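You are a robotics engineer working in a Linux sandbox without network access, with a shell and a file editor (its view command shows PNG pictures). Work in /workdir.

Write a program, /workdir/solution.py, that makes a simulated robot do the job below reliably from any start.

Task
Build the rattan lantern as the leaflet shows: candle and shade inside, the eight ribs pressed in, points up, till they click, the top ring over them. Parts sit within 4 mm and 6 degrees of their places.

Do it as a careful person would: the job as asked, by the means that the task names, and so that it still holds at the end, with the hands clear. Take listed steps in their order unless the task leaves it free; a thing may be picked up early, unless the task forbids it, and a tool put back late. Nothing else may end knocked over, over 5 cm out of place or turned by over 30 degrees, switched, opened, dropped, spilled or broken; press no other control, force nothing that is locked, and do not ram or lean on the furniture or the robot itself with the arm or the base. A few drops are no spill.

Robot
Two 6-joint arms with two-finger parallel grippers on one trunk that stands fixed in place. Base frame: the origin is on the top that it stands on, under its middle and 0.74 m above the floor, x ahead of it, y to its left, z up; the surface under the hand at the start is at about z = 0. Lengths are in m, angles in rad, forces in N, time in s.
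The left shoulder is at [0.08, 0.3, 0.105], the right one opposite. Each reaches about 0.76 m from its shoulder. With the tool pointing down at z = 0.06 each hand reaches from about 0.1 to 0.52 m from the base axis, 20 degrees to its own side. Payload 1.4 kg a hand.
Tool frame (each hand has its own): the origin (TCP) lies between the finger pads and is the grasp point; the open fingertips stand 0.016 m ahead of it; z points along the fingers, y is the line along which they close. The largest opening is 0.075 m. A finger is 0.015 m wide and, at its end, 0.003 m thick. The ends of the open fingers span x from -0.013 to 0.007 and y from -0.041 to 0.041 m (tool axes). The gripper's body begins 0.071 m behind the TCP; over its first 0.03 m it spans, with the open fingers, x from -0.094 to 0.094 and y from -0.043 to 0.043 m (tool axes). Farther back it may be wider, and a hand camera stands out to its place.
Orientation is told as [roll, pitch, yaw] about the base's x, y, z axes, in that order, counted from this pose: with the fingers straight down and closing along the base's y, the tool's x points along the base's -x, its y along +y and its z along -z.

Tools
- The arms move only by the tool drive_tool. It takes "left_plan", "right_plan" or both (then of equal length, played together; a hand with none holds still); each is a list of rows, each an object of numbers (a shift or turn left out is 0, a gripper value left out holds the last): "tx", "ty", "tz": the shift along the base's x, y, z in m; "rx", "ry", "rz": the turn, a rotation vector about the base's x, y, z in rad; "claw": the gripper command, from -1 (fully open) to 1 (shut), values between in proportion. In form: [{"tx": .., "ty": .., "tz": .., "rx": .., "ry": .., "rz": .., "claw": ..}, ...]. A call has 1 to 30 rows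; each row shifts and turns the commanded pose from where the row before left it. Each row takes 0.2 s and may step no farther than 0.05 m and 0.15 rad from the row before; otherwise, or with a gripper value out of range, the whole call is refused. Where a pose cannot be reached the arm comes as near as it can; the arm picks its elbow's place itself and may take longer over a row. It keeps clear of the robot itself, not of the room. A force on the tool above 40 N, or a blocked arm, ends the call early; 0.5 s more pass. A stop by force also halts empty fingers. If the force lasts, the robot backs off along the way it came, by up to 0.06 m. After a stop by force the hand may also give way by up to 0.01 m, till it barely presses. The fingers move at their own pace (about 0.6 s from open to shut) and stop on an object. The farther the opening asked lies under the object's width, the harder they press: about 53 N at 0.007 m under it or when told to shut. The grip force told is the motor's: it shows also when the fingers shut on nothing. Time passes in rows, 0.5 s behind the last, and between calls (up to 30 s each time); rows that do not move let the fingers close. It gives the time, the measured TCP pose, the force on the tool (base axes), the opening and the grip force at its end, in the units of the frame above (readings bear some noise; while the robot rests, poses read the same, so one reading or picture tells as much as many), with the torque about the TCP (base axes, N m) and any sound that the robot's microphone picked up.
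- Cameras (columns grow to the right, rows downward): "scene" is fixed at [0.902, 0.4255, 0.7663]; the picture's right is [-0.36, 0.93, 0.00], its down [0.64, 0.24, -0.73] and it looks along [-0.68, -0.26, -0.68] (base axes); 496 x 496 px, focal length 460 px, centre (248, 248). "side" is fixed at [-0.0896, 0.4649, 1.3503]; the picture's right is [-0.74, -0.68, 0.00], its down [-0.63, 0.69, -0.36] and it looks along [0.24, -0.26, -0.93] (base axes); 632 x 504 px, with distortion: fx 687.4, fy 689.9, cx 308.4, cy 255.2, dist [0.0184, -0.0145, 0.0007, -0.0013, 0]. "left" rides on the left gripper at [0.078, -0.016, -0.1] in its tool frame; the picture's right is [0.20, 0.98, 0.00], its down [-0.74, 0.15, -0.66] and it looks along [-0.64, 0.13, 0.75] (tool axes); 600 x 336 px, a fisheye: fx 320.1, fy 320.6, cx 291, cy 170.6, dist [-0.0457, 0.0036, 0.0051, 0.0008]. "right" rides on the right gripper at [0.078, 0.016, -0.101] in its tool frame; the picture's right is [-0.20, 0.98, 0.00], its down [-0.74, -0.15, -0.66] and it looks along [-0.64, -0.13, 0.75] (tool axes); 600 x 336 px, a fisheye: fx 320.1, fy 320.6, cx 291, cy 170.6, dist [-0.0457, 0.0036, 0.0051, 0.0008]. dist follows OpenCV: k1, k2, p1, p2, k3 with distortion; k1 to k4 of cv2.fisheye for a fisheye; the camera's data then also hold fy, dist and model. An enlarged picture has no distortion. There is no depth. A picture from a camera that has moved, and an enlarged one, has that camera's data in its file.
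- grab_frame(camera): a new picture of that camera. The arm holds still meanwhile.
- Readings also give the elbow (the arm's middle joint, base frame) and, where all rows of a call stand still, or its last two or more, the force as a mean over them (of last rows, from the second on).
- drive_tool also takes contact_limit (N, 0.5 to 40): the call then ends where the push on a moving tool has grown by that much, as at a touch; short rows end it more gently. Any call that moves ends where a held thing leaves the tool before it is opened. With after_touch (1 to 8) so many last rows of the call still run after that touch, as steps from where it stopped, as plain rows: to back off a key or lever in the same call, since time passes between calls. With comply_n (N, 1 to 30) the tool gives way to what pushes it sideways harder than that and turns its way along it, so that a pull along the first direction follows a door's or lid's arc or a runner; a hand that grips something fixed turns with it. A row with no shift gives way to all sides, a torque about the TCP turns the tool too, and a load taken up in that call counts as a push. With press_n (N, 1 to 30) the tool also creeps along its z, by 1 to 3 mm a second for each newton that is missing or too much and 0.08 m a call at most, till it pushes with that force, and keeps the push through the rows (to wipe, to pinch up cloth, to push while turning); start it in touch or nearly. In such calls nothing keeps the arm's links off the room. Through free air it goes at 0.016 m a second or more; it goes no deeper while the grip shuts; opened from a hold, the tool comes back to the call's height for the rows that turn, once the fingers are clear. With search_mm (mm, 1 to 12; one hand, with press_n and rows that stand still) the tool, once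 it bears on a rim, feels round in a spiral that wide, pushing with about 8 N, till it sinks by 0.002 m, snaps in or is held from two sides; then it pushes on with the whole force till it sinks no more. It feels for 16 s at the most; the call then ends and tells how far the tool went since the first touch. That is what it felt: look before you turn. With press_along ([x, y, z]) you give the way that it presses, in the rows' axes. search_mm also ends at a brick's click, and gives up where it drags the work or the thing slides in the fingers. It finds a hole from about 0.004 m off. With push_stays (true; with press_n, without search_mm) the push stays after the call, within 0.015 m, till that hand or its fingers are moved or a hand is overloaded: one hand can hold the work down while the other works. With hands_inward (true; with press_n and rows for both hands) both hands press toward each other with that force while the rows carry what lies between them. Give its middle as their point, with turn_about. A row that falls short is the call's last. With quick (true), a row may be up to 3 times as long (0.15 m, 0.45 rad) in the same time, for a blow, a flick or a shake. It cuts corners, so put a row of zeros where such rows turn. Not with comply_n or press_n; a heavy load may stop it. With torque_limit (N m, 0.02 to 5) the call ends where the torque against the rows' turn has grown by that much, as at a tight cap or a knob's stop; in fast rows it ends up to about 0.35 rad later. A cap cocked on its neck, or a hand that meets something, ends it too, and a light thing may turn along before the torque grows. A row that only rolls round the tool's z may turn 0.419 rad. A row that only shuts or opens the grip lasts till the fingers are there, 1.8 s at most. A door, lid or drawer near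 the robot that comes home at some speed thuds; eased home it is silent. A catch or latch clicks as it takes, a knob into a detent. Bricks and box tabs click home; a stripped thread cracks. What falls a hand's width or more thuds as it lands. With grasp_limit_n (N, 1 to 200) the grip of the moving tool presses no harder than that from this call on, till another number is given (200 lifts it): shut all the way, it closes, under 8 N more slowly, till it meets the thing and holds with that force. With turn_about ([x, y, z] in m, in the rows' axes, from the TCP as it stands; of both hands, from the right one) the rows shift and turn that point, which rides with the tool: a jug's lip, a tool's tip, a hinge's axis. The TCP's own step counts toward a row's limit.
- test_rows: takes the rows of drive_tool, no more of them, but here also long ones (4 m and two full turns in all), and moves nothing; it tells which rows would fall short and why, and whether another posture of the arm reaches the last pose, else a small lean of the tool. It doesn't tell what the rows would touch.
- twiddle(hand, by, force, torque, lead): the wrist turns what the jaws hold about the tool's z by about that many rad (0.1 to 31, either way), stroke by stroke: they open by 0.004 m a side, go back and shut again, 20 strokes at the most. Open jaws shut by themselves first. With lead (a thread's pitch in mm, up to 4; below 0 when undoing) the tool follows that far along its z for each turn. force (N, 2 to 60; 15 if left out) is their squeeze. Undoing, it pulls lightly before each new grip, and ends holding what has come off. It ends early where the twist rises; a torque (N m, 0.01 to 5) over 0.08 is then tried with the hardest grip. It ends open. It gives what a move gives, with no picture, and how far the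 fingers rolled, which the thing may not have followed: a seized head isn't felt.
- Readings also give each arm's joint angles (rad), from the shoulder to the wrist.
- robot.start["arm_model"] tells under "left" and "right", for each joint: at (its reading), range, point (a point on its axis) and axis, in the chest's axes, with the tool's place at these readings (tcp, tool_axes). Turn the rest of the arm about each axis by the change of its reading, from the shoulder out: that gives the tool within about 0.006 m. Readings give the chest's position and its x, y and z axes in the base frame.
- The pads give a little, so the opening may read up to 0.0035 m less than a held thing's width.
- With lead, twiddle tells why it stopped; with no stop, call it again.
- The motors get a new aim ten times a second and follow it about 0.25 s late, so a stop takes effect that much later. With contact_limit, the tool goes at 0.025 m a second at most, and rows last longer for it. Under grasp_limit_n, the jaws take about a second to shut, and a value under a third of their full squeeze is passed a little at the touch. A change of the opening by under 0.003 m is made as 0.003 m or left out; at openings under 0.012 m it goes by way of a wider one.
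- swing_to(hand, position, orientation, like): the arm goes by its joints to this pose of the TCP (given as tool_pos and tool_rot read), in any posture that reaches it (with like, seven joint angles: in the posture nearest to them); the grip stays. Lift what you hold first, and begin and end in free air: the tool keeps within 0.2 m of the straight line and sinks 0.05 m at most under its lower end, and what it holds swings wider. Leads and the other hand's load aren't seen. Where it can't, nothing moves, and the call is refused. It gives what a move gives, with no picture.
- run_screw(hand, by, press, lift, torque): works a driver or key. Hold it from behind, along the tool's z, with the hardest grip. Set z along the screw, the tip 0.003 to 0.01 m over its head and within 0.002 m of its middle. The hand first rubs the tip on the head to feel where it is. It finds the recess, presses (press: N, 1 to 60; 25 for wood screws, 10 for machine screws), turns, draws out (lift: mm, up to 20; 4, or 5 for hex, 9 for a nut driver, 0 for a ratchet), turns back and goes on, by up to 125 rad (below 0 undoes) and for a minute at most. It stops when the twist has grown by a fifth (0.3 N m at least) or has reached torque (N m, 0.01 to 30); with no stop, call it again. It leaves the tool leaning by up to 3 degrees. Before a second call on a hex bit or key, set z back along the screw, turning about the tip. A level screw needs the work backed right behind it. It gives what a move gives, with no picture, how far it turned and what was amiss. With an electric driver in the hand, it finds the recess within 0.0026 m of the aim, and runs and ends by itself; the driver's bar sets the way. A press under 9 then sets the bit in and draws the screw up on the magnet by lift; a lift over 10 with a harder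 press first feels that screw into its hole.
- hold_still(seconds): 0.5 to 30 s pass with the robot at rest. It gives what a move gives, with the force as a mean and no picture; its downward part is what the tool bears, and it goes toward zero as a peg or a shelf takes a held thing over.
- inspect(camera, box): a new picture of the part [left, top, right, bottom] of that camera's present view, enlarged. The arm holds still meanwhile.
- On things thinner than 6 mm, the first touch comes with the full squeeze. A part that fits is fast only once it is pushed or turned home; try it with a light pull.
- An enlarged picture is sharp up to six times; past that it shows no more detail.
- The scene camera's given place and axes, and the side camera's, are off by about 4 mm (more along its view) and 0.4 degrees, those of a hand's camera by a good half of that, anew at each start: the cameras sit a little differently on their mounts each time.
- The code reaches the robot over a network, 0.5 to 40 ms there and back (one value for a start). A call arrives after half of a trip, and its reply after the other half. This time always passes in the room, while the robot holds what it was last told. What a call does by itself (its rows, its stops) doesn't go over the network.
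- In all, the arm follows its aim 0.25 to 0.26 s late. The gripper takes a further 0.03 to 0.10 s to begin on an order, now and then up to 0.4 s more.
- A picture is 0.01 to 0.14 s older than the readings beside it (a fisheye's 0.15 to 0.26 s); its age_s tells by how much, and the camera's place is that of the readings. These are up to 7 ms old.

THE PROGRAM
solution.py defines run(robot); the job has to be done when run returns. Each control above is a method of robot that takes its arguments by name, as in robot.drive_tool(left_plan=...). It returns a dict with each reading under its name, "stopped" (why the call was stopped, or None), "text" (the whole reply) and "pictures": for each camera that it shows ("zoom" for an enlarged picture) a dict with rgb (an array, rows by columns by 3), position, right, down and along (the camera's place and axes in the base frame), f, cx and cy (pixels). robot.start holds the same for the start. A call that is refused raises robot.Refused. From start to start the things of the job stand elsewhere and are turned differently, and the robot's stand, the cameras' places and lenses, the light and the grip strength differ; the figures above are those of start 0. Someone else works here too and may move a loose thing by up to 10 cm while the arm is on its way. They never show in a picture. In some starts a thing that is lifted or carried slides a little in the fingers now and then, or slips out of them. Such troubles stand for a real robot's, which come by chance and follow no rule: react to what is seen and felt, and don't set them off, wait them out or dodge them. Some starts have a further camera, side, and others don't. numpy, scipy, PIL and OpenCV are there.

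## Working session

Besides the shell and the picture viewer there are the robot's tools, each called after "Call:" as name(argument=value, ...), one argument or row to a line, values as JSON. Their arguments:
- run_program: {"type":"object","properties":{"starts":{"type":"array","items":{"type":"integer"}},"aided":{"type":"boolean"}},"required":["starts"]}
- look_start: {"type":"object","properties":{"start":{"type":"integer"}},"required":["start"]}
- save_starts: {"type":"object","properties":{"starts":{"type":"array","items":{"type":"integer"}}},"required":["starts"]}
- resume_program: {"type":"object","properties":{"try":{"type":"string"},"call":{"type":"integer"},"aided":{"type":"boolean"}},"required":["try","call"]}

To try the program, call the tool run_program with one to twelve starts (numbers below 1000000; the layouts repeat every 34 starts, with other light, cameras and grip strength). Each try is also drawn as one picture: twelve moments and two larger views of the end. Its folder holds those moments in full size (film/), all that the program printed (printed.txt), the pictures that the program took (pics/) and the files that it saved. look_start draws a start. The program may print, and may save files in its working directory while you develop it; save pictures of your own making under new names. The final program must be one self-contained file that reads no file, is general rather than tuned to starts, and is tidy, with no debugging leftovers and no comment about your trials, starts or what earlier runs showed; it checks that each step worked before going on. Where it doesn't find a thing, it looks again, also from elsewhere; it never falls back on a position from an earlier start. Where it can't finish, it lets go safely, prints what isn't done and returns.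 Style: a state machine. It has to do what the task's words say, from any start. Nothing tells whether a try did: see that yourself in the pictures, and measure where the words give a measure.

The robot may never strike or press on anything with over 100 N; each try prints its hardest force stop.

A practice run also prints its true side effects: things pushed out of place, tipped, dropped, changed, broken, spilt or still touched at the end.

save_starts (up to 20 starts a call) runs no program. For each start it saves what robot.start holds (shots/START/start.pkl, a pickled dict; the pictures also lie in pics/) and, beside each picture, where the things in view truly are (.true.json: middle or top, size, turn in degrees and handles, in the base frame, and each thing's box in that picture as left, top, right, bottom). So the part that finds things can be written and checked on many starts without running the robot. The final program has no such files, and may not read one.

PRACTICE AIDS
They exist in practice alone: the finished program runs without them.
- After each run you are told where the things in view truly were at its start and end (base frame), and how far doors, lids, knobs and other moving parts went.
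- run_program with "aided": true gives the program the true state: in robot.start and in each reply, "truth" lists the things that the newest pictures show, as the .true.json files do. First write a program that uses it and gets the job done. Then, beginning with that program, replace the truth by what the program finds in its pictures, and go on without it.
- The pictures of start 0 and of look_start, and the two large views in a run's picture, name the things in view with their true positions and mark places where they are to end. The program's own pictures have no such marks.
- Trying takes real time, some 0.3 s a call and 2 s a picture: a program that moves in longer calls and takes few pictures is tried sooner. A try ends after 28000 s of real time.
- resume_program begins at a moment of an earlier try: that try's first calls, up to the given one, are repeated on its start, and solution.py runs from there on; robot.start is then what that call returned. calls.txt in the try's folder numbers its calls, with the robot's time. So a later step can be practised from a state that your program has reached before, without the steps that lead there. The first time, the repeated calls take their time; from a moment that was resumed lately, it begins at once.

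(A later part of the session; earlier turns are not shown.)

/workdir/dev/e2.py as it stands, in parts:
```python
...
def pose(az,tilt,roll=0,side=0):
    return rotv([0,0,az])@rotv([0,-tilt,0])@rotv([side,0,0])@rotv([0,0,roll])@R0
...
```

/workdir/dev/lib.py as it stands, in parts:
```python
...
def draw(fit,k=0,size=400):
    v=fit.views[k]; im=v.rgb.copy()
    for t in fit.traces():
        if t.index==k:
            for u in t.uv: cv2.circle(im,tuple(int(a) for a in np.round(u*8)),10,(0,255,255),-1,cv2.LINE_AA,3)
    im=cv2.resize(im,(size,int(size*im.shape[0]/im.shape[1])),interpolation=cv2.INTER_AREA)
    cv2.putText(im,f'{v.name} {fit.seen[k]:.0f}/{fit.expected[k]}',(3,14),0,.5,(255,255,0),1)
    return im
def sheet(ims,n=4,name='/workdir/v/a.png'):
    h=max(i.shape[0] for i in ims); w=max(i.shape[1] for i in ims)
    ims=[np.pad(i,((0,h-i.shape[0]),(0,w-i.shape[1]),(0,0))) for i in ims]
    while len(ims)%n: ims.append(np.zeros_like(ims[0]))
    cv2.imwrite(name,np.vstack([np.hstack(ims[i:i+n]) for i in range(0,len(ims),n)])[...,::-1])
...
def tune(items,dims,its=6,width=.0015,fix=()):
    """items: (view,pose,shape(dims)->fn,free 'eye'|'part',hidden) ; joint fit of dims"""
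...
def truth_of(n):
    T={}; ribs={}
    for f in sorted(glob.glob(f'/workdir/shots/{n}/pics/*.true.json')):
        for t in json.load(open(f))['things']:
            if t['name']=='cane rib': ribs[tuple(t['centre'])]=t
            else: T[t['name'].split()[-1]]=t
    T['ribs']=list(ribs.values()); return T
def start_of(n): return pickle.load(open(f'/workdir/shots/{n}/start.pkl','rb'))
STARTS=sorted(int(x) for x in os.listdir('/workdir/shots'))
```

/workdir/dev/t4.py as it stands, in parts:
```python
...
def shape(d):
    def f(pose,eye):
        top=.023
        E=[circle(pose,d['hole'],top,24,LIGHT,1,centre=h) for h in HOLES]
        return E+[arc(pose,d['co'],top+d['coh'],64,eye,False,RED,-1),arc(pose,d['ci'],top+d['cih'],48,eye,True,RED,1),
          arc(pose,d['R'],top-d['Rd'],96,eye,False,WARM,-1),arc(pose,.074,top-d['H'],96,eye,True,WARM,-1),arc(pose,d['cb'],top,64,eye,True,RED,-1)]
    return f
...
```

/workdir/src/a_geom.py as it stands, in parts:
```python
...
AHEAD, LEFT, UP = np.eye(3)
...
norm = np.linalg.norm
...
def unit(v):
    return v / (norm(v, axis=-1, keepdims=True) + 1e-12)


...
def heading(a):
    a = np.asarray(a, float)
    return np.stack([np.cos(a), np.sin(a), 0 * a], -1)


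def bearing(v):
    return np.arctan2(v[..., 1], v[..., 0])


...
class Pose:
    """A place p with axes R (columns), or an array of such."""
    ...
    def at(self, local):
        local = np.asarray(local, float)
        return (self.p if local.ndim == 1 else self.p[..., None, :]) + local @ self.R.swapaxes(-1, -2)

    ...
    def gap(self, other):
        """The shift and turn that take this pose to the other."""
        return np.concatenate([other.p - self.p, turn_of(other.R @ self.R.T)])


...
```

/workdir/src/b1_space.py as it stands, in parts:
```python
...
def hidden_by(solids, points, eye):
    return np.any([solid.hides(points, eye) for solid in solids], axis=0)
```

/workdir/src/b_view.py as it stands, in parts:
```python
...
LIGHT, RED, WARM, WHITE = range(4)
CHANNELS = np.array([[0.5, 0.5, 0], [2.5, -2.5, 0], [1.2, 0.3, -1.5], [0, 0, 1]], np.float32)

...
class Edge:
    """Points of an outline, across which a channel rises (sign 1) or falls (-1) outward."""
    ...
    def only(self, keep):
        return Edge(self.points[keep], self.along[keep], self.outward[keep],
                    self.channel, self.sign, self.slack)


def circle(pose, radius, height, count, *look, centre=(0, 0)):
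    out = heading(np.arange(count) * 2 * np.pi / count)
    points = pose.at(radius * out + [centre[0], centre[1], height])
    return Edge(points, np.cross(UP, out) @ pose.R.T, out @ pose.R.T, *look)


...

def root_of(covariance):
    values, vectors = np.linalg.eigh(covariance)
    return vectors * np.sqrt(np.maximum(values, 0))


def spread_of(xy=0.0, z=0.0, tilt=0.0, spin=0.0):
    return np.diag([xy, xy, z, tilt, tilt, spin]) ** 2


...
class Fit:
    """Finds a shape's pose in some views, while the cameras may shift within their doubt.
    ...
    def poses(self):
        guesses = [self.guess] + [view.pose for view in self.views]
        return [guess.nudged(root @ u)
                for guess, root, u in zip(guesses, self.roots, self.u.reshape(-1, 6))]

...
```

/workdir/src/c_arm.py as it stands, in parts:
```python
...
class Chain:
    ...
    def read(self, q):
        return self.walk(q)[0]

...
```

```bash
cd /workdir; cat dev/lib.py dev/x_common.py dev/e10.py dev/e8.py dev/show.py
```

```text
import glob,pickle,json,sys,time,os
for _f in sorted(glob.glob('/workdir/src/*.py')): exec(compile(open(_f).read(),_f,'exec'))
np.set_printoptions(precision=2,suppress=True,linewidth=200)
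def draw(fit,k=0,size=400):
    v=fit.views[k]; im=v.rgb.copy()
    for t in fit.traces():
        if t.index==k:
            for u in t.uv: cv2.circle(im,tuple(int(a) for a in np.round(u*8)),10,(0,255,255),-1,cv2.LINE_AA,3)
    im=cv2.resize(im,(size,int(size*im.shape[0]/im.shape[1])),interpolation=cv2.INTER_AREA)
    cv2.putText(im,f'{v.name} {fit.seen[k]:.0f}/{fit.expected[k]}',(3,14),0,.5,(255,255,0),1)
    return im
def sheet(ims,n=4,name='/workdir/v/a.png'):
    h=max(i.shape[0] for i in ims); w=max(i.shape[1] for i in ims)
    ims=[np.pad(i,((0,h-i.shape[0]),(0,w-i.shape[1]),(0,0))) for i in ims]
    while len(ims)%n: ims.append(np.zeros_like(ims[0]))
    cv2.imwrite(name,np.vstack([np.hstack(ims[i:i+n]) for i in range(0,len(ims),n)])[...,::-1])
def load_pic(png):
    j=json.load(open(png[:-4]+'.json')); j['rgb']=cv2.imread(png)[...,::-1].copy(); return j
def tune(items,dims,its=6,width=.0015,fix=()):
    """items: (view,pose,shape(dims)->fn,free 'eye'|'part',hidden) ; joint fit of dims"""
    names=list(dims); d=dict(dims); items=[list(i) for i in items]
    for it in range(its):
        n=len(names); H=np.eye(n)*1e4; b=np.zeros(n); back=[]; stats={}
        for I in items:
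            views,pose,shape,free,hid=I; A=[];D=[];r=[];w=[]
            for v in views:
                es=shape(d)(pose,v.pose.p); ds=[shape({**d,k:d[k]+1e-6})(pose,v.pose.p) for k in names]
                for ei,e in enumerate(es):
                    keep=v.lens.inside(v.project(e.points),8)
                    if hid is not None: keep&=~hid(e.points,v.pose.p)
                    if keep.sum()<3 or any(len(x[ei].points)!=len(keep) for x in ds): continue
                    e=e.only(keep); t=Trace(0,v,e,v.pose,lever_of(e.points,pose.p))
                    o,c=t.offsets(width if it<3 else width/2)
                    A.append(np.einsum('ni,nij->nj',t.normal,t.J)/t.scale)
                    D.append(np.stack([((v.project(x[ei].points[keep])-t.uv)*t.normal).sum(1)/t.scale/1e-6 for x in ds],1))
                    r.append(o); w.append((c>.1)/(1+(o/(width/3 if it<3 else .0003))**2)**2/.0002**2); stats.setdefault(ei,[]).append(o[c>.1])
            A,D,r,w=map(np.concatenate,(A,D,r,w)); Hi=np.linalg.inv((A.T*w)@A+np.eye(6)*1e2); C=(A.T*w)@D
            H+=(D.T*w)@D-C.T@Hi@C; b+=(D.T*w)@r-C.T@Hi@((A.T*w)@r); back.append((Hi,C,(A.T*w)@r))
        for k in fix: H[names.index(k),names.index(k)]+=1e16
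        s=np.linalg.solve(H,b)
        for k,x in zip(names,s): d[k]+=x
        for I,(Hi,C,g) in zip(items,back): I[1]=I[1].nudged(Hi@(g-C@s))
    print({k:(round(d[k]*1e3,2),round(1e3*x,2)) for k,x in zip(names,np.sqrt(np.diag(np.linalg.inv(H))))})
    print('mad',{k:round(1e3*np.median(np.abs(np.concatenate(v))),2) for k,v in stats.items()})
    return d,items
def truth_of(n):
    T={}; ribs={}
    for f in sorted(glob.glob(f'/workdir/shots/{n}/pics/*.true.json')):
        for t in json.load(open(f))['things']:
            if t['name']=='cane rib': ribs[tuple(t['centre'])]=t
            else: T[t['name'].split()[-1]]=t
    T['ribs']=list(ribs.values()); return T
def start_of(n): return pickle.load(open(f'/workdir/shots/{n}/start.pkl','rb'))
STARTS=sorted(int(x) for x in os.listdir('/workdir/shots'))
import pickle,sys,types
_m=sys.modules.setdefault('<run_path>',types.ModuleType('<run_path>'))
def save(v,name):
    if v is not None: cv2.imwrite(name+'.png',v.rgb[...,::-1])
def say(tag,r,s='right'):
    extra={k:v for k,v in r.items() if k not in('pictures','truth','text','t') and not k.startswith(('left_','right_','chest')) and 'joints allow' not in k and v is not None}
    print(tag,'F',r[s+'_force'],'w',r[s+'_grip_width'],extra)
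def raise_arms(rig):
    for a in rig.arms.values():
        h=a.hand; az=a.azimuth(h.p)
        a.move(Pose(h.p+[0,0,.025],turn(-np.cross(UP,heading(az))*rad(6))@h.R),Pose(h.p*[1,1,0]+[0,0,.24],turn(-np.cross(UP,heading(az))*rad(28))@h.R))
class Counting:
    def __init__(s,robot,n=0): s.r=robot; s.n=n; s.start=robot.start; s.Refused=robot.Refused
    def __getattr__(s,k):
        f=getattr(s.r,k)
        def g(**kw): s.n+=1; return f(**kw)
        return g
def _mod():
    m=sys.modules.setdefault('<run_path>',types.ModuleType('<run_path>')); m.__dict__.update({k:v for k,v in globals().items() if isinstance(v,type)})
def keep(obj,rig,name):
    _mod(); r=rig.robot; rig.robot=None
    pickle.dump((obj,r.n),open(name+'.pkl','wb')); rig.robot=r; print('KEPT',name,'call',r.n)
def restore(path):
    _mod(); return pickle.load(open(path,'rb'))
def mm(x): return np.round(np.asarray(x)*1e3,1).tolist()
def draw(fit,k=0):
    v=fit.views[k]; im=v.rgb.copy()
    for t in fit.traces():
        if t.index==k:
            for u in t.uv: cv2.circle(im,tuple(int(a) for a in np.round(u*8)),10,(0,255,255),-1,cv2.LINE_AA,3)
    return im
def anchored(rig,name,B,pts,margin,hidden):
    v=rig.zoom(name,pts,margin)
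    if v is None: return None
    F=Fit([v],base_shape,B,np.zeros((6,6)),hidden)
    if F.support<.45: print('weak',name,F.support); return None
    v.base=draw(F); v.pose=F.poses()[1]; v.doubt=F.eye_doubts[0]+spread_of(.00005,.00005,.0001,.0001)
    return v
def see_rib(rig,B,hole,guess,doubt,tag,names=('left','scene','side')):
    arms=[a.solid() for a in rig.arms.values()]
    hid=lambda p,e: hidden_by(arms+[Drum(guess,.009,0,.15)],p,e)
    vs=[anchored(rig,n,B,[hole,hole+[0,0,.05],(hole+B.p+[0,0,.023])/2],.035,hid) for n in names]
    vs=[v for v in vs if v is not None]
    hid2=lambda p,e: (p[:,2]<hole[2]-.0005)|hidden_by(arms,p,e)
    F=Fit(vs,rib_shape,guess,doubt,hid2)
    for k,v in enumerate(vs):
        im=draw(F,k); m=(v.base!=v.rgb).any(2); im[m]=v.base[m]; cv2.imwrite(f'{tag}_{v.name}.png',im[...,::-1])
    print(tag,'foot-hole',mm(F.pose.p-hole),'axis',np.round(np.degrees(F.pose.z[:2]),1),'sd',mm(np.sqrt(np.diag(F.doubt))[:5]),'seen',np.round(F.seen/np.maximum(F.expected,1),2))
    return F
def rough_solids(B):
    return [Block(Pose([0,0,0]),[-1,-1,-1],[1,1,.009]),Block(Pose(B.p+[.165,0,0],about(LEFT,.28)),[0,-.4,0],[.3,.4,.28]),Block(B,[-.05,-.37,0],[.065,-.18,.15]),
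      Drum(Pose([.196,.197,0]),.025,0,.085),Drum(Pose([.267,.508,0]),.046,0,.115),Drum(Pose([0,0,0]),.05,0,.6)]
def calibrate(rig,side,B,solids,n):
    a=rig.arms[side]; eyes=[]; holes=B.at(HOLES+[0,0,.023])
    for k in range(n):
        c,h=a.vantages(holes,holes[:0],solids,.27,rad(55),eyes)[0]
        a.travel(h,solids)
        v=rig.zoom(side,holes,.045 if not a.chain.sightings else .02); eyes.append(v.pose.p)
        arms=[x.solid() for x in rig.arms.values()]
        F=Fit([v],base_shape,B,np.zeros((6,6)),lambda p,e:hidden_by(arms,p,e)); print(side,round(c,2),mm(v.pose.p-B.p),round(F.support,2),mm(v.pose.gap(F.poses()[1])))
        if F.support>.5: rig.learn(F)
def run(robot):
    T={t['name'].split()[-1]:t for t in robot.start['truth']} if isinstance(robot.start['truth'],list) else None
    if T is None: print(type(robot.start['truth']),str(robot.start['truth'])[:300]); return
    ribs=[t['centre'] for t in robot.start['truth'] if t['name']=='cane rib']
    robot=Counting(robot); rig=Rig(robot); B=Pose([*T['base']['centre'][:2],BOARD])
    raise_arms(rig)
    S=[Block(Pose([0,0,0]),[-1,-1,-1],[1,1,.009]),Block(Pose(B.p+[.165,0,0],about(LEFT,.28)),[0,-.4,0],[.3,.4,.28]),Drum(Pose([0,0,0]),.05,0,.3)]
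    roof=Block(Pose([0,0,0]),[-1,-1,-1],[1,1,.16]); out={'first':[],'survey':[],'close':[],'B':B}
    def plain(v):
        v.slope_maps={}; v.log=None; v.arms=[a.solid() for a in rig.arms.values()]; return v
    def park(a):
        az=np.sign(a.foot[1])*rad(25); go(a,Pose(a.foot+.27*heading(az)+.28*UP,tool_axes(az,rad(35))))
    def go(a,h):
        a.travel(h,S+[LowRoof])
    class Low:
        def distance(s,p): return np.where(np.minimum(*[norm(p[...,:2]-a.foot[:2],axis=-1) for a in rig.arms.values()])<.0,1,p[...,2]-.15)+np.where(np.arange(p.shape[-2])<9,1,0)
        def hides(s,p,e): return np.zeros(np.broadcast_shapes(p.shape,e.shape)[:-1],bool)
    LowRoof=Low()
    for a in rig.arms.values(): park(a)
    out['first']=[plain(rig.frame(n)) for n in rig.lenses]
    holes=B.at(HOLES+[0,0,BASE_HEIGHT]); hid=lambda p,e:hidden_by([x.solid() for x in rig.arms.values()],p,e)
    for n in rig.fixed:
        F=Fit([rig.zoom(n,holes,.035)],base_shape,B,np.zeros((6,6)),hid); print(n,round(F.support,2),end=' ')
        if F.support>.5: rig.learn(F)
    for a in rig.arms.values():
        eyes=[]
        for k in range(4):
            c,h=a.vantages(holes,holes[:0],S+[LowRoof],.3,rad(55),eyes)[0]; go(a,h)
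            if k==0: out['first'].append(plain(rig.frame(a.side)))
            v=rig.zoom(a.side,holes,.045 if not a.chain.sightings else .02); eyes.append(v.pose.p)
            F=Fit([v],base_shape,B,np.zeros((6,6)),hid,grain=.003); d=v.pose.gap(F.poses()[1]); print(f'{a.side[0]} {F.support:.2f} {1e3*norm(d[:3]):.0f}/{1e3*norm(d[3:]):.0f}',end=' ')
            if F.support>.5: rig.learn(F)
        sg=np.sign(a.foot[1])
        for y in (-.02,.2,.45):
            c=np.array([.28,sg*y,.03]); P=c+.11*heading(np.arange(6)*np.pi/3)
            cost,h=a.vantages(P,P[:0],S+[LowRoof],.42,rad(60))[0]; go(a,h); out['survey'].append(plain(rig.frame(a.side)))
        things=[(k,np.array(T[k]['centre']),m) for k,m in(('candle',.05),('shade',.075),('ring',.085)) if k in T]+[('rib',np.array(r),.085) for r in ribs[::3]]
        for k,c,m in things:
            if norm(c-a.foot)>norm(c-rig.other(a).foot): continue
            eyes=[]
            for el in (55,35):
                P=c+np.vstack([np.eye(3),-np.eye(3)])*m*.6
                cost,h=a.vantages(P,P[:0],S+[LowRoof],.28,rad(el),eyes)[0]; go(a,h)
                v=rig.zoom(a.side,[c],m); eyes.append(v.pose.p); out['close'].append((k,c,plain(v)))
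        park(a)
    out['survey']+=[plain(rig.frame(n)) for n in rig.fixed]
    keep(out,rig,'data')
def jac(a,point):
    h,P,A=a.chain.walk(a.q); point=h.at(a.hand.local(point))
    return np.vstack([np.cross(A,point-P).T,A.T])
def run(robot):
    (rig,B,hole,held),n=restore('/workdir/runs/011_start17/aligned.pkl'); rig.robot=Counting(robot,n)
    a=rig.arms['right']; az=a.azimuth(hole); Rz=about(UP,az)
    def hand_for(foot,axis=UP):
        rib=a.hand@held
        return Pose(foot,swing(rib.z,axis)@rib.R)@held.inverse
    bias=np.zeros(6)
    for off in [(2,0),(0,2),(-2,0),(0,-2),(3,0),(0,3),(-3,0),(0,-3),(0,0)]:
        o=Rz@np.array([*off,0])*1e-3; es=[]
        for z in (.006,.004,.0025,.0015):
            goal=hand_for(hole+o+[0,0,z]); a.move(goal.nudged(bias),step=.004); e=a.hand.gap(goal); bias+=.8*e
            es.append(mm(((a.hand@held).p-hole-o-[0,0,z])@Rz))
        r=a.move(hand_for(hole+o+[0,0,-.008]).nudged(bias),step=.002)
        print(off,es,'->',mm(((a.hand@held).p-hole)@Rz),r['right_force'])
        if off==(0,0): break
        a.move(goal.shifted([0,0,.005]).nudged(bias),step=.004)
        F=see_rib(rig,B,hole,a.hand@held,spread_of(.003,.001,.03),'m',('left','side')); print('   shift',mm((F.pose.p-(a.hand@held).p)@Rz)); held=a.hand.inverse@F.pose
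    goal=hand_for(hole-[0,0,.012]); K=np.array([340,340,480,14,14,14.]); b=np.zeros(6)
    for f in (5,10,13,16,19):
        want=goal.shifted([0,0,min(0,a.hand.p[2]-goal.p[2])]); q=a.angles_for(want)
        if f>5: b+=.7*(q-a.q)
        aim=a.chain.read(q+b+jac(a,a.hand.p)[2]*-f/K); g=a.aim.gap(aim)
        r=a.send([a.aim.nudged(g/2),aim]); print(f,mm(a.hand.p-goal.p),r['right_force'],r.get('heard'))
        if r.get('heard'): break
    want=goal.shifted([0,0,min(0,a.hand.p[2]-goal.p[2])])
    a.move(want,step=.01); print('ease',mm(a.hand.p-goal.p))
    r=a.move(want.shifted([0,0,.012]),step=.004); print('pull',mm(a.hand.p-goal.p),r['right_force'],r.get('heard'))
    save(rig.zoom('side',[B.p],.09),'pull')
    a.move(want,step=.004); a.grip(.02); a.move(want.shifted([0,0,.05]))
import sys,glob,cv2,numpy as np
R=sorted(glob.glob('/workdir/runs/*'))[-1] if sys.argv[1]=='last' else sys.argv[1]
n=int(sys.argv[2]); sz=int(sys.argv[3]); ims=[]
for pat in sys.argv[4:]:
  for f in sorted(glob.glob(f'{R}/{pat}.png')):
    im=cv2.imread(f); k=sz/max(im.shape[:2]); im=cv2.resize(im,None,fx=k,fy=k,interpolation=cv2.INTER_AREA)
    cv2.putText(im,f.split('/')[-1][:-4],(3,14),0,.5,(0,255,255),1); ims.append(im)
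h=max(i.shape[0] for i in ims)
ims=[np.pad(i,((0,h-i.shape[0]),(0,sz-i.shape[1]),(0,0))) for i in ims]
while len(ims)%n: ims.append(np.zeros_like(ims[0]))
cv2.imwrite('/workdir/v/a.png',np.vstack([np.hstack(ims[i:i+n]) for i in range(0,len(ims),n)]))
```

View /workdir/start0/pics/000_scene.png

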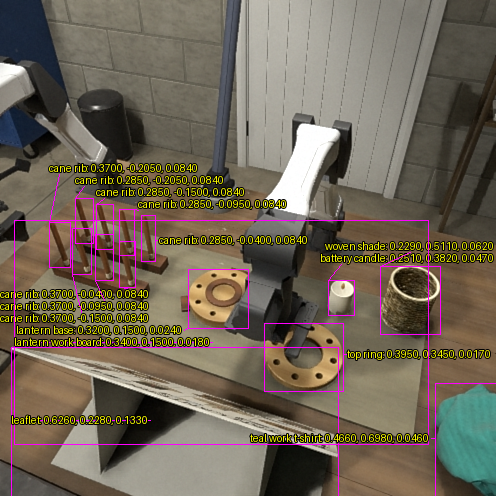

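View /workdir/start0/pics/000_side.png

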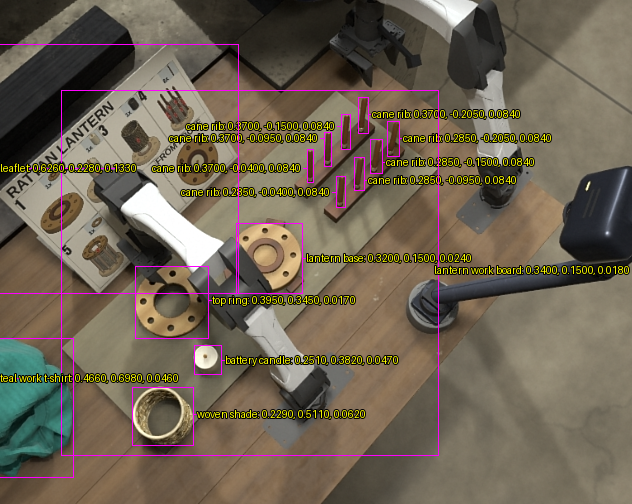

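```bash
cd /workdir; python3 - <<'E'
exec(open('dev/lib.py').read())
for n in STARTS:
    T=truth_of(n); s=start_of(n)
    f=lambda k: (np.round(np.array(T[k]['centre'])*1e3).astype(int).tolist() if k in T else None)
    print(n,'S' if 'side' in s['pictures'] else '-',f('base'),'c',f('candle'),'s',f('shade'),'r',f('ring'),len(T['ribs']))
E
```

```text
0 S [320, 150, 24] c [251, 382, 47] s [229, 511, 62] r [395, 345, 17] 8
1 S [320, 150, 24] c [138, 184, 22] s [244, 495, 62] r [395, 345, 17] 8
2 S [320, 150, 24] c [202, 429, 47] s [310, 485, 62] r [395, 345, 17] 8
3 S [320, 150, 24] c [262, 383, 47] s [280, 586, 58] r [395, 345, 17] 8
4 S [320, 150, 24] c [223, 351, 47] s [230, 499, 62] r [395, 345, 17] 8
5 S [320, 150, 24] c [212, 418, 47] s [310, 485, 62] r [395, 345, 17] 8
6 S [320, 150, 24] c [268, 343, 47] s [310, 485, 62] r [395, 345, 17] 8
7 S [320, 150, 24] c [275, 301, 47] s [248, 534, 62] r [395, 345, 17] 8
8 S [320, 150, 24] c [133, 441, 22] s [310, 485, 62] r [368, 326, 17] 8
9 S [320, 150, 24] c [196, 243, 47] s [304, 500, 62] r [395, 345, 17] 8
10 S [320, 150, 24] c [364, 501, 47] s [215, 464, 62] r [393, 373, 17] 8
11 S [320, 150, 24] c [241, 377, 47] s [255, 509, 62] r [395, 345, 17] 8
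12 S [320, -150, 24] c [159, -10, 38] s [210, 191, 62] r [365, 117, 17] 8
13 S [320, 150, 24] c [266, 292, 47] s [253, 538, 62] r [395, 345, 17] 8
14 S [320, 150, 24] c [272, 273, 47] s [261, 514, 62] r [395, 345, 17] 8
15 S [320, 150, 24] c [160, 252, 38] s [222, 476, 62] r [395, 345, 17] 8
16 S [320, 150, 24] c [199, 408, 47] s [309, 513, 62] r [349, 341, 17] 8
17 S [320, 150, 24] c [196, 197, 47] s [267, 508, 62] r [402, 314, 17] 8
18 S [320, 150, 24] c [161, 235, 38] s [267, 580, 59] r [395, 345, 17] 8
19 S [320, 100, 24] c [238, 347, 47] s [244, 466, 62] r [395, 295, 17] 8
20 S [320, 150, 24] c [216, 380, 47] s [262, 509, 62] r [395, 345, 17] 8
21 S [320, 150, 24] c [222, 376, 47] s [218, 504, 62] r [371, 408, 17] 8
22 S [320, 150, 24] c [204, 377, 47] s [310, 485, 62] r [395, 345, 17] 8
23 S [320, 150, 24] c [241, 353, 47] s [306, 514, 62] r [395, 345, 17] 8
24 S [320, 150, 24] c [242, 373, 47] s [303, 509, 62] r [395, 345, 17] 8
25 S [320, 150, 24] c [262, 354, 47] s [267, 548, 62] r [394, 316, 17] 8
26 S [270, 150, 24] c [201, 370, 47] s [201, 554, 62] r [335, 319, 17] 8
27 S [320, 150, 24] c [213, 370, 47] s [255, 494, 62] r [395, 345, 17] 8
28 S [320, 50, 24] c [204, 154, 47] s [253, 371, 62] r [395, 244, 17] 8
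29 S [320, 50, 24] c [165, 227, 42] s [207, 362, 62] r [394, 290, 17] 8
30 S [320, 150, 24] c [202, 362, 47] s [254, 573, 60] r [386, 346, 17] 8
31 S [320, 150, 24] c [225, 347, 47] s [270, 504, 62] r [412, 334, 17] 8
32 S [320, 150, 24] c [321, 485, 47] s [210, 483, 62] r [404, 337, 17] 8
33 S [320, 150, 24] c [255, 366, 47] s [274, 506, 62] r [395, 345, 17] 8
34 S [320, 150, 24] c [251, 382, 47] s [229, 511, 62] r [395, 345, 17] 8
35 S [320, 150, 24] c [138, 184, 22] s [244, 495, 62] r [395, 345, 17] 8
36 S [320, 150, 24] c [202, 429, 47] s [310, 485, 62] r [395, 345, 17] 8
46 S [320, -150, 24] c [159, -10, 38] s [210, 191, 62] r [365, 117, 17] 8
53 S [320, 100, 24] c [238, 347, 47] s [244, 466, 62] r [395, 295, 17] 8
62 S [320, 50, 24] c [204, 154, 47] s [253, 371, 62] r [395, 244, 17] 8
63 S [320, 50, 24] c [165, 227, 42] s [207, 362, 62] r [394, 290, 17] 8
100 S [320, 150, 24] c [321, 485, 47] s [210, 483, 62] r [404, 337, 17] 8
1001 S [320, 150, 24] c [160, 252, 38] s [222, 476, 62] r [395, 345, 17] 8
2002 S [320, 150, 24] c [202, 362, 47] s [254, 573, 60] r [386, 346, 17] 8
3003 S [320, 150, 24] c [241, 377, 47] s [255, 509, 62] r [395, 345, 17] 8
4004 S [270, 150, 24] c [201, 370, 47] s [201, 554, 62] r [335, 319, 17] 8
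50005 S [320, 150, 24] c [262, 354, 47] s [267, 548, 62] r [394, 316, 17] 8
60006 S [320, 150, 24] c [202, 362, 47] s [254, 573, 60] r [386, 346, 17] 8
70007 S [320, 150, 24] c [138, 184, 22] s [244, 495, 62] r [395, 345, 17] 8
80008 S [320, 150, 24] c [268, 343, 47] s [310, 485, 62] r [395, 345, 17] 8
123456 S [320, 150, 24] c [202, 429, 47] s [310, 485, 62] r [395, 345, 17] 8
234567 S [320, 150, 24] c [138, 184, 22] s [244, 495, 62] r [395, 345, 17] 8
345678 S [320, 150, 24] c [251, 382, 47] s [229, 511, 62] r [395, 345, 17] 8
900009 S [320, 50, 24] c [165, 227, 42] s [207, 362, 62] r [394, 290, 17] 8
```

```bash
cd /workdir; cat >> dev/lib.py <<'E'
import types
def unpickle(path):
    m=sys.modules.setdefault('<run_path>',types.ModuleType('<run_path>')); m.__dict__.update({k:v for k,v in globals().items() if isinstance(v,type)})
    return pickle.load(open(path,'rb'))
def revive(v):
    if v.log is None: v.log=np.log(cv2.GaussianBlur(v.rgb.astype(np.float32),(0,0),0.6)+8)
    return v
E
python3 - <<'E'
exec(open('dev/lib.py').read())
D,n=unpickle('runs/015_start29/data.pkl')
print([(k,v.name,v.rgb.shape) for k,c,v in D['close']])
sheet([cv2.resize(v.rgb,(500,int(500*v.rgb.shape[0]/v.rgb.shape[1]))) for k,c,v in D['close'][:9]],3)
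E
```

```text
[('candle', 'left', (600, 600, 3)), ('candle', 'left', (600, 600, 3)), ('shade', 'left', (600, 600, 3)), ('shade', 'left', (600, 600, 3)), ('ring', 'left', (600, 600, 3)), ('ring', 'left', (600, 600, 3)), ('rib', 'right', (600, 600, 3)), ('rib', 'right', (600, 600, 3)), ('rib', 'right', (600, 600, 3)), ('rib', 'right', (600, 600, 3)), ('rib', 'right', (600, 600, 3)), ('rib', 'right', (600, 600, 3))]
```

View /workdir/v/a.png

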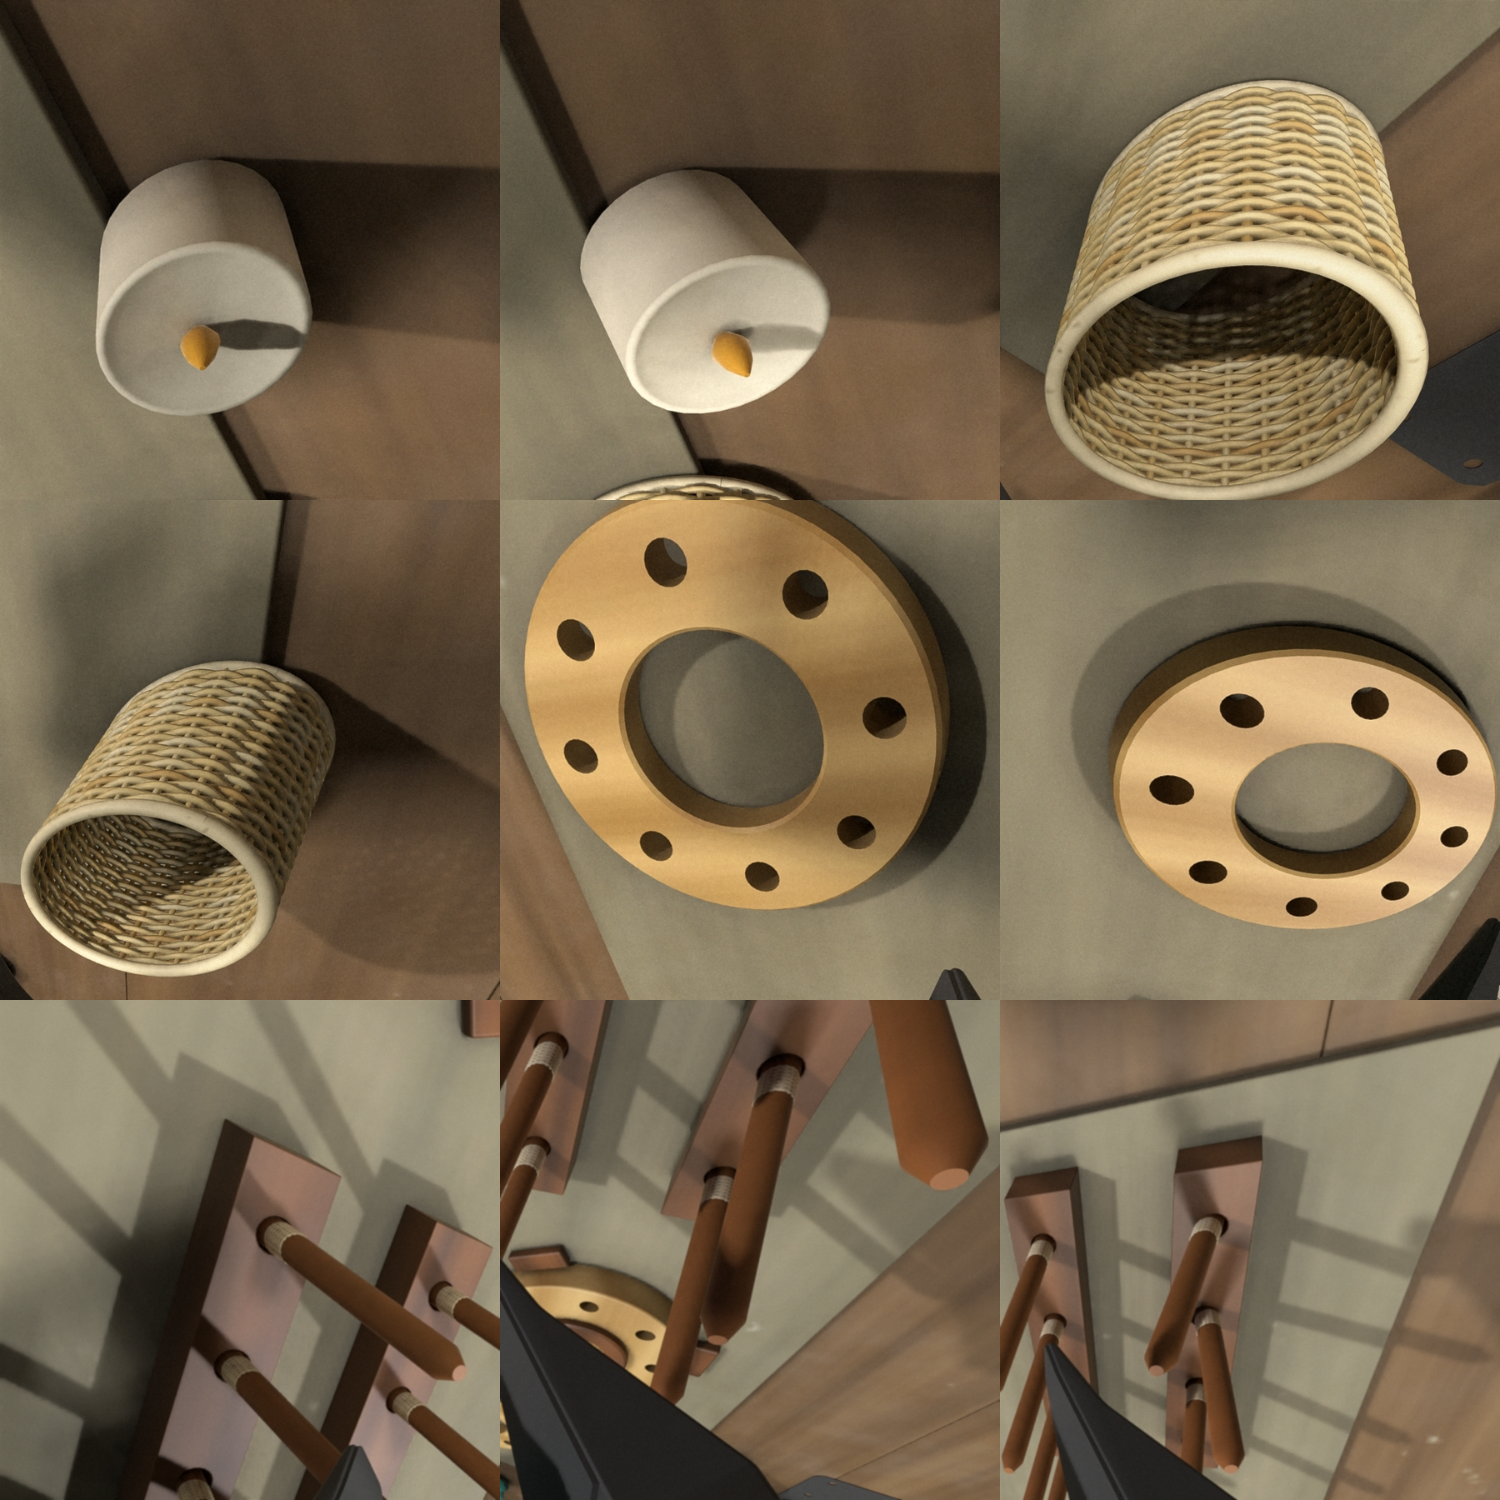

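```bash
cd /workdir; python3 - <<'E'
import re
s=open('src/b_view.py').read()
a=s.index('def circle('); b=s.index('def root_of')
s=s[:a]+'''def circle(pose, radius, height, count, *look):
    out = heading(np.arange(count) * 2 * np.pi / count)
    return Edge(pose.at(radius * out + height * UP), np.cross(UP, out) @ pose.R.T, out @ pose.R.T, *look)


def arc(pose, radius, height, count, eye, near, *look):
    """The half of a circle that faces the eye (near), or the other half."""
    edge = circle(pose, radius, height, count, *look)
    facing = (edge.outward * unit(eye - edge.points)).sum(1)
    return edge.only(facing > 0.1 if near else facing < -0.1)


def collar(pose, radius, height, count, eye, near, way, *look):
    """An arc that is crossed along the cylinder, upward (way 1) or downward (-1)."""
    edge = arc(pose, radius, height, count, eye, near, *look)
    return Edge(edge.points, edge.along, way * pose.z, *look)


def end(pose, radius, height, count, eye, way, *look):
    """The outline of a cylinder's upper (way 1) or lower (-1) end."""
    turned_away = way * (pose.local(eye)[2] - height) < 0
    return collar(pose, radius, height, count, eye, turned_away, way, *look)


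def flanks(pose, radii, heights, count, eye, *look):
    """The two straight sides of a cylinder or cone as the eye sees them."""
    local, radii = pose.local(eye), np.broadcast_to(radii, 2)
    level = radii[0] + (radii[1] - radii[0]) * (local[2] - heights[0]) / (heights[1] - heights[0])
    spread = np.arccos(np.clip(level / norm(local[:2]), -0.95, 0.95))
    edges = []
    for out in heading(bearing(local) + np.array([-spread, spread])):
        low, high = pose.at(np.outer(radii, out) + np.outer(heights, UP))
        edges.append(Edge(np.linspace(low, high, count), unit(high - low), pose.R @ out, *look))
    return edges


def padded(edge, thickness, eye):
    """The outline of a round wire that is laid along the edge, on its outward side."""
    across = unit(np.cross(edge.along, eye - edge.points))
    across *= np.sign((across * edge.outward).sum(1, keepdims=True))
    return Edge(edge.points + thickness * across, edge.along, across, edge.channel, edge.sign, edge.slack)


'''+s[b:]
s=s.replace("[0, 0, 1]], np.float32)","[-1.5, -0.4, 2.4]], np.float32)")
open('src/b_view.py','w').write(s)
E
cat > src/b2_parts.py <<'E'
# ---------------------------------------------------------------- the kit's parts
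# Each part's pose is the middle of its underside, with z along its axis.

BOARD = 0.009
BASE_RADIUS, BASE_HEIGHT = 0.074, 0.0215
COLLAR_INNER, COLLAR_OUTER, COLLAR_HEIGHT = 0.0239, 0.0384, 0.0057
HOLE_CIRCLE, BASE_HOLE, RING_HOLE = 0.057, 0.00625, 0.0068
HOLES = HOLE_CIRCLE * heading(np.arange(8) * np.pi / 4)
RING_RADIUS, RING_INNER, RING_HEIGHT = 0.0735, 0.036, 0.016
SHADE_RADIUS, SHADE_HEIGHT = 0.046, 0.105
CANDLE_RADIUS, CANDLE_HEIGHT, FLAME_TOP = 0.023, 0.058, 0.075
RIB_RADIUS, RIB_LENGTH, RIB_SHOULDER, RIB_BAND = 0.006, 0.149, 0.138, (0.031, 0.043)


def base_shape(pose, eye):
    top, rim = BASE_HEIGHT, BASE_HEIGHT + COLLAR_HEIGHT
    edges = [circle(pose @ Pose(hole), BASE_HOLE, top, 16, LIGHT, 1, 0.0002) for hole in HOLES]
    return edges + [arc(pose, COLLAR_OUTER, rim, 48, eye, False, RED, -1),
                    arc(pose, COLLAR_INNER, rim, 32, eye, True, RED, 1),
                    arc(pose, BASE_RADIUS - 0.0002, top - 0.0007, 64, eye, False, WARM, -1),
                    arc(pose, BASE_RADIUS, 0.0006, 48, eye, True, WARM, -1, 0.0005)]

E
cat > dev/tune2.py <<'E'
exec(open('/workdir/dev/lib.py').read())
D,n=unpickle('/workdir/runs/015_start29/data.pkl')
def candle(d):
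    def f(pose,eye):
        look=WHITE,-1
        return flanks(pose,d['r'],(.004,.05),12,eye,*look)+[padded(end(pose,d['r']-d['t'],d['h']-d['t'],40,eye,1,*look),d['t'],eye),end(pose,d['r']-.0003,0,40,eye,-1,*look)]+flanks(pose,(d['f1'],d['f2']),(.066,.073),4,eye,WARM,-1)
    return f
def shade(d):
    def f(pose,eye):
        top=circle(pose,d['R'],d['h']-d['t'],48,LIGHT,-1); inner=Edge(top.points,top.along,-top.outward,LIGHT,-1)
        return [padded(top,d['t'],eye),padded(inner,d['t'],eye),padded(end(pose,d['R'],d['t'],48,eye,-1,WARM,-1),d['t'],eye)]+flanks(pose,d['w'],(.01,.095),14,eye,WARM,-1)
    return f
def ring(d):
    def f(pose,eye):
        h=.016
        return [circle(pose@Pose(x*d['c']/.057),d['hole'],h,16,LIGHT,1,.0002) for x in HOLES]+[arc(pose,d['r'],h-d['ch'],64,eye,False,WARM,-1),arc(pose,d['r'],d['ch'],48,eye,True,WARM,-1),arc(pose,d['i'],h-d['ch'],40,eye,True,WARM,1),arc(pose,d['i'],d['ch'],40,eye,False,WARM,1)]
    return f
ims=[]
for kind,sh,dims,z0,fix in (('candle',candle,dict(r=.023,t=.0015,h=.058,f1=.004,f2=.0015),.0375,('r','t')),('shade',shade,dict(R=.043,t=.003,h=.105,w=.045),.0525,('h',)),('ring',ring,dict(c=.057,hole=.0068,r=.0735,i=.036,ch=.001),.008,('c',))):
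    items=[]
    for k,c,v in D['close']:
        if k!=kind: continue
        revive(v); hid=lambda p,e,v=v:hidden_by(v.arms,p,e)
        F=Fit([v],sh(dims),Pose(c-[0,0,z0]),spread_of(.003,.002,.1 if kind=='candle' else .01,.25 if kind=='ring' else 0),hid)
        print(kind,round(F.support,2),(F.pose.at([0,0,z0])-c)*1e3,np.degrees(F.pose.tilt),v.pose.gap(F.poses()[1])*1e3); v.pose=F.poses()[1]
        items.append(([v],F.pose,sh,'part',hid))
    d,items=tune(items,dims,fix=fix)
    for I in items:
        v=I[0][0]; v.doubt=v.doubt*1e-4; ims.append(draw(Fit([v],sh(d),I[1],spread_of(.0001,.0001),I[4]),0,500))
sheet(ims,3)
E
python3 dev/tune2.py
```

```text
candle 0.95 [-0.74  0.61 -1.08] 13.854484326702233 [-1.26 -0.37  0.29  0.07  2.71  0.8 ]
candle 0.99 [-0.89  0.79 -1.32] 13.363361131001106 [-1.03 -0.28  0.32 -1.22  2.7   0.92]
{'r': (np.float64(23.0), np.float64(0.0)), 't': (np.float64(1.5), np.float64(0.0)), 'h': (np.float64(57.76), np.float64(0.64)), 'f1': (np.float64(3.36), np.float64(0.34)), 'f2': (np.float64(0.95), np.float64(0.38))}
mad {0: np.float64(0.03), 1: np.float64(0.05), 2: np.float64(0.07), 3: np.float64(0.07), 4: np.float64(0.03), 5: np.float64(0.07)}
shade 0.52 [-0.49  0.57 -0.77] 1.0396955476012315 [ 0.77 -0.22  1.12 -8.05 -4.4  -1.7 ]
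shade 0.43 [ 0.53 -0.37 -0.86] 0.6139950847655495 [-0.14  0.32  0.4  -3.16  0.99 -0.39]
{'R': (np.float64(44.78), np.float64(0.26)), 't': (np.float64(2.61), np.float64(0.02)), 'h': (np.float64(105.0), np.float64(0.0)), 'w': (np.float64(47.04), np.float64(0.24))}
mad {0: np.float64(0.15), 1: np.float64(0.07), 2: np.float64(0.34), 3: np.float64(0.43), 4: np.float64(0.15)}
ring 0.91 [-0.71 -0.76 -0.62] 0.4687002364193373 [ 0.38  0.22  0.29 -0.37 -1.83 -0.22]
ring 0.84 [ 0.4   0.61 -0.75] 0.27543299833918944 [ 0.09 -0.13 -0.15 -1.91 -0.24 -0.6 ]
{'c': (np.float64(57.0), np.float64(0.0)), 'hole': (np.float64(6.73), np.float64(0.02)), 'r': (np.float64(74.03), np.float64(0.07)), 'i': (np.float64(35.86), np.float64(0.07)), 'ch': (np.float64(1.18), np.float64(0.09))}
mad {0: np.float64(0.06), 1: np.float64(0.04), 2: np.float64(0.05), 3: np.float64(0.05), 4: np.float64(0.05), 5: np.float64(0.07), 6: np.float64(0.08), 7: np.float64(0.07), 8: np.float64(0.08), 9: np.float64(0.15), 10: np.float64(0.08), 11: np.float64(0.13)}
```

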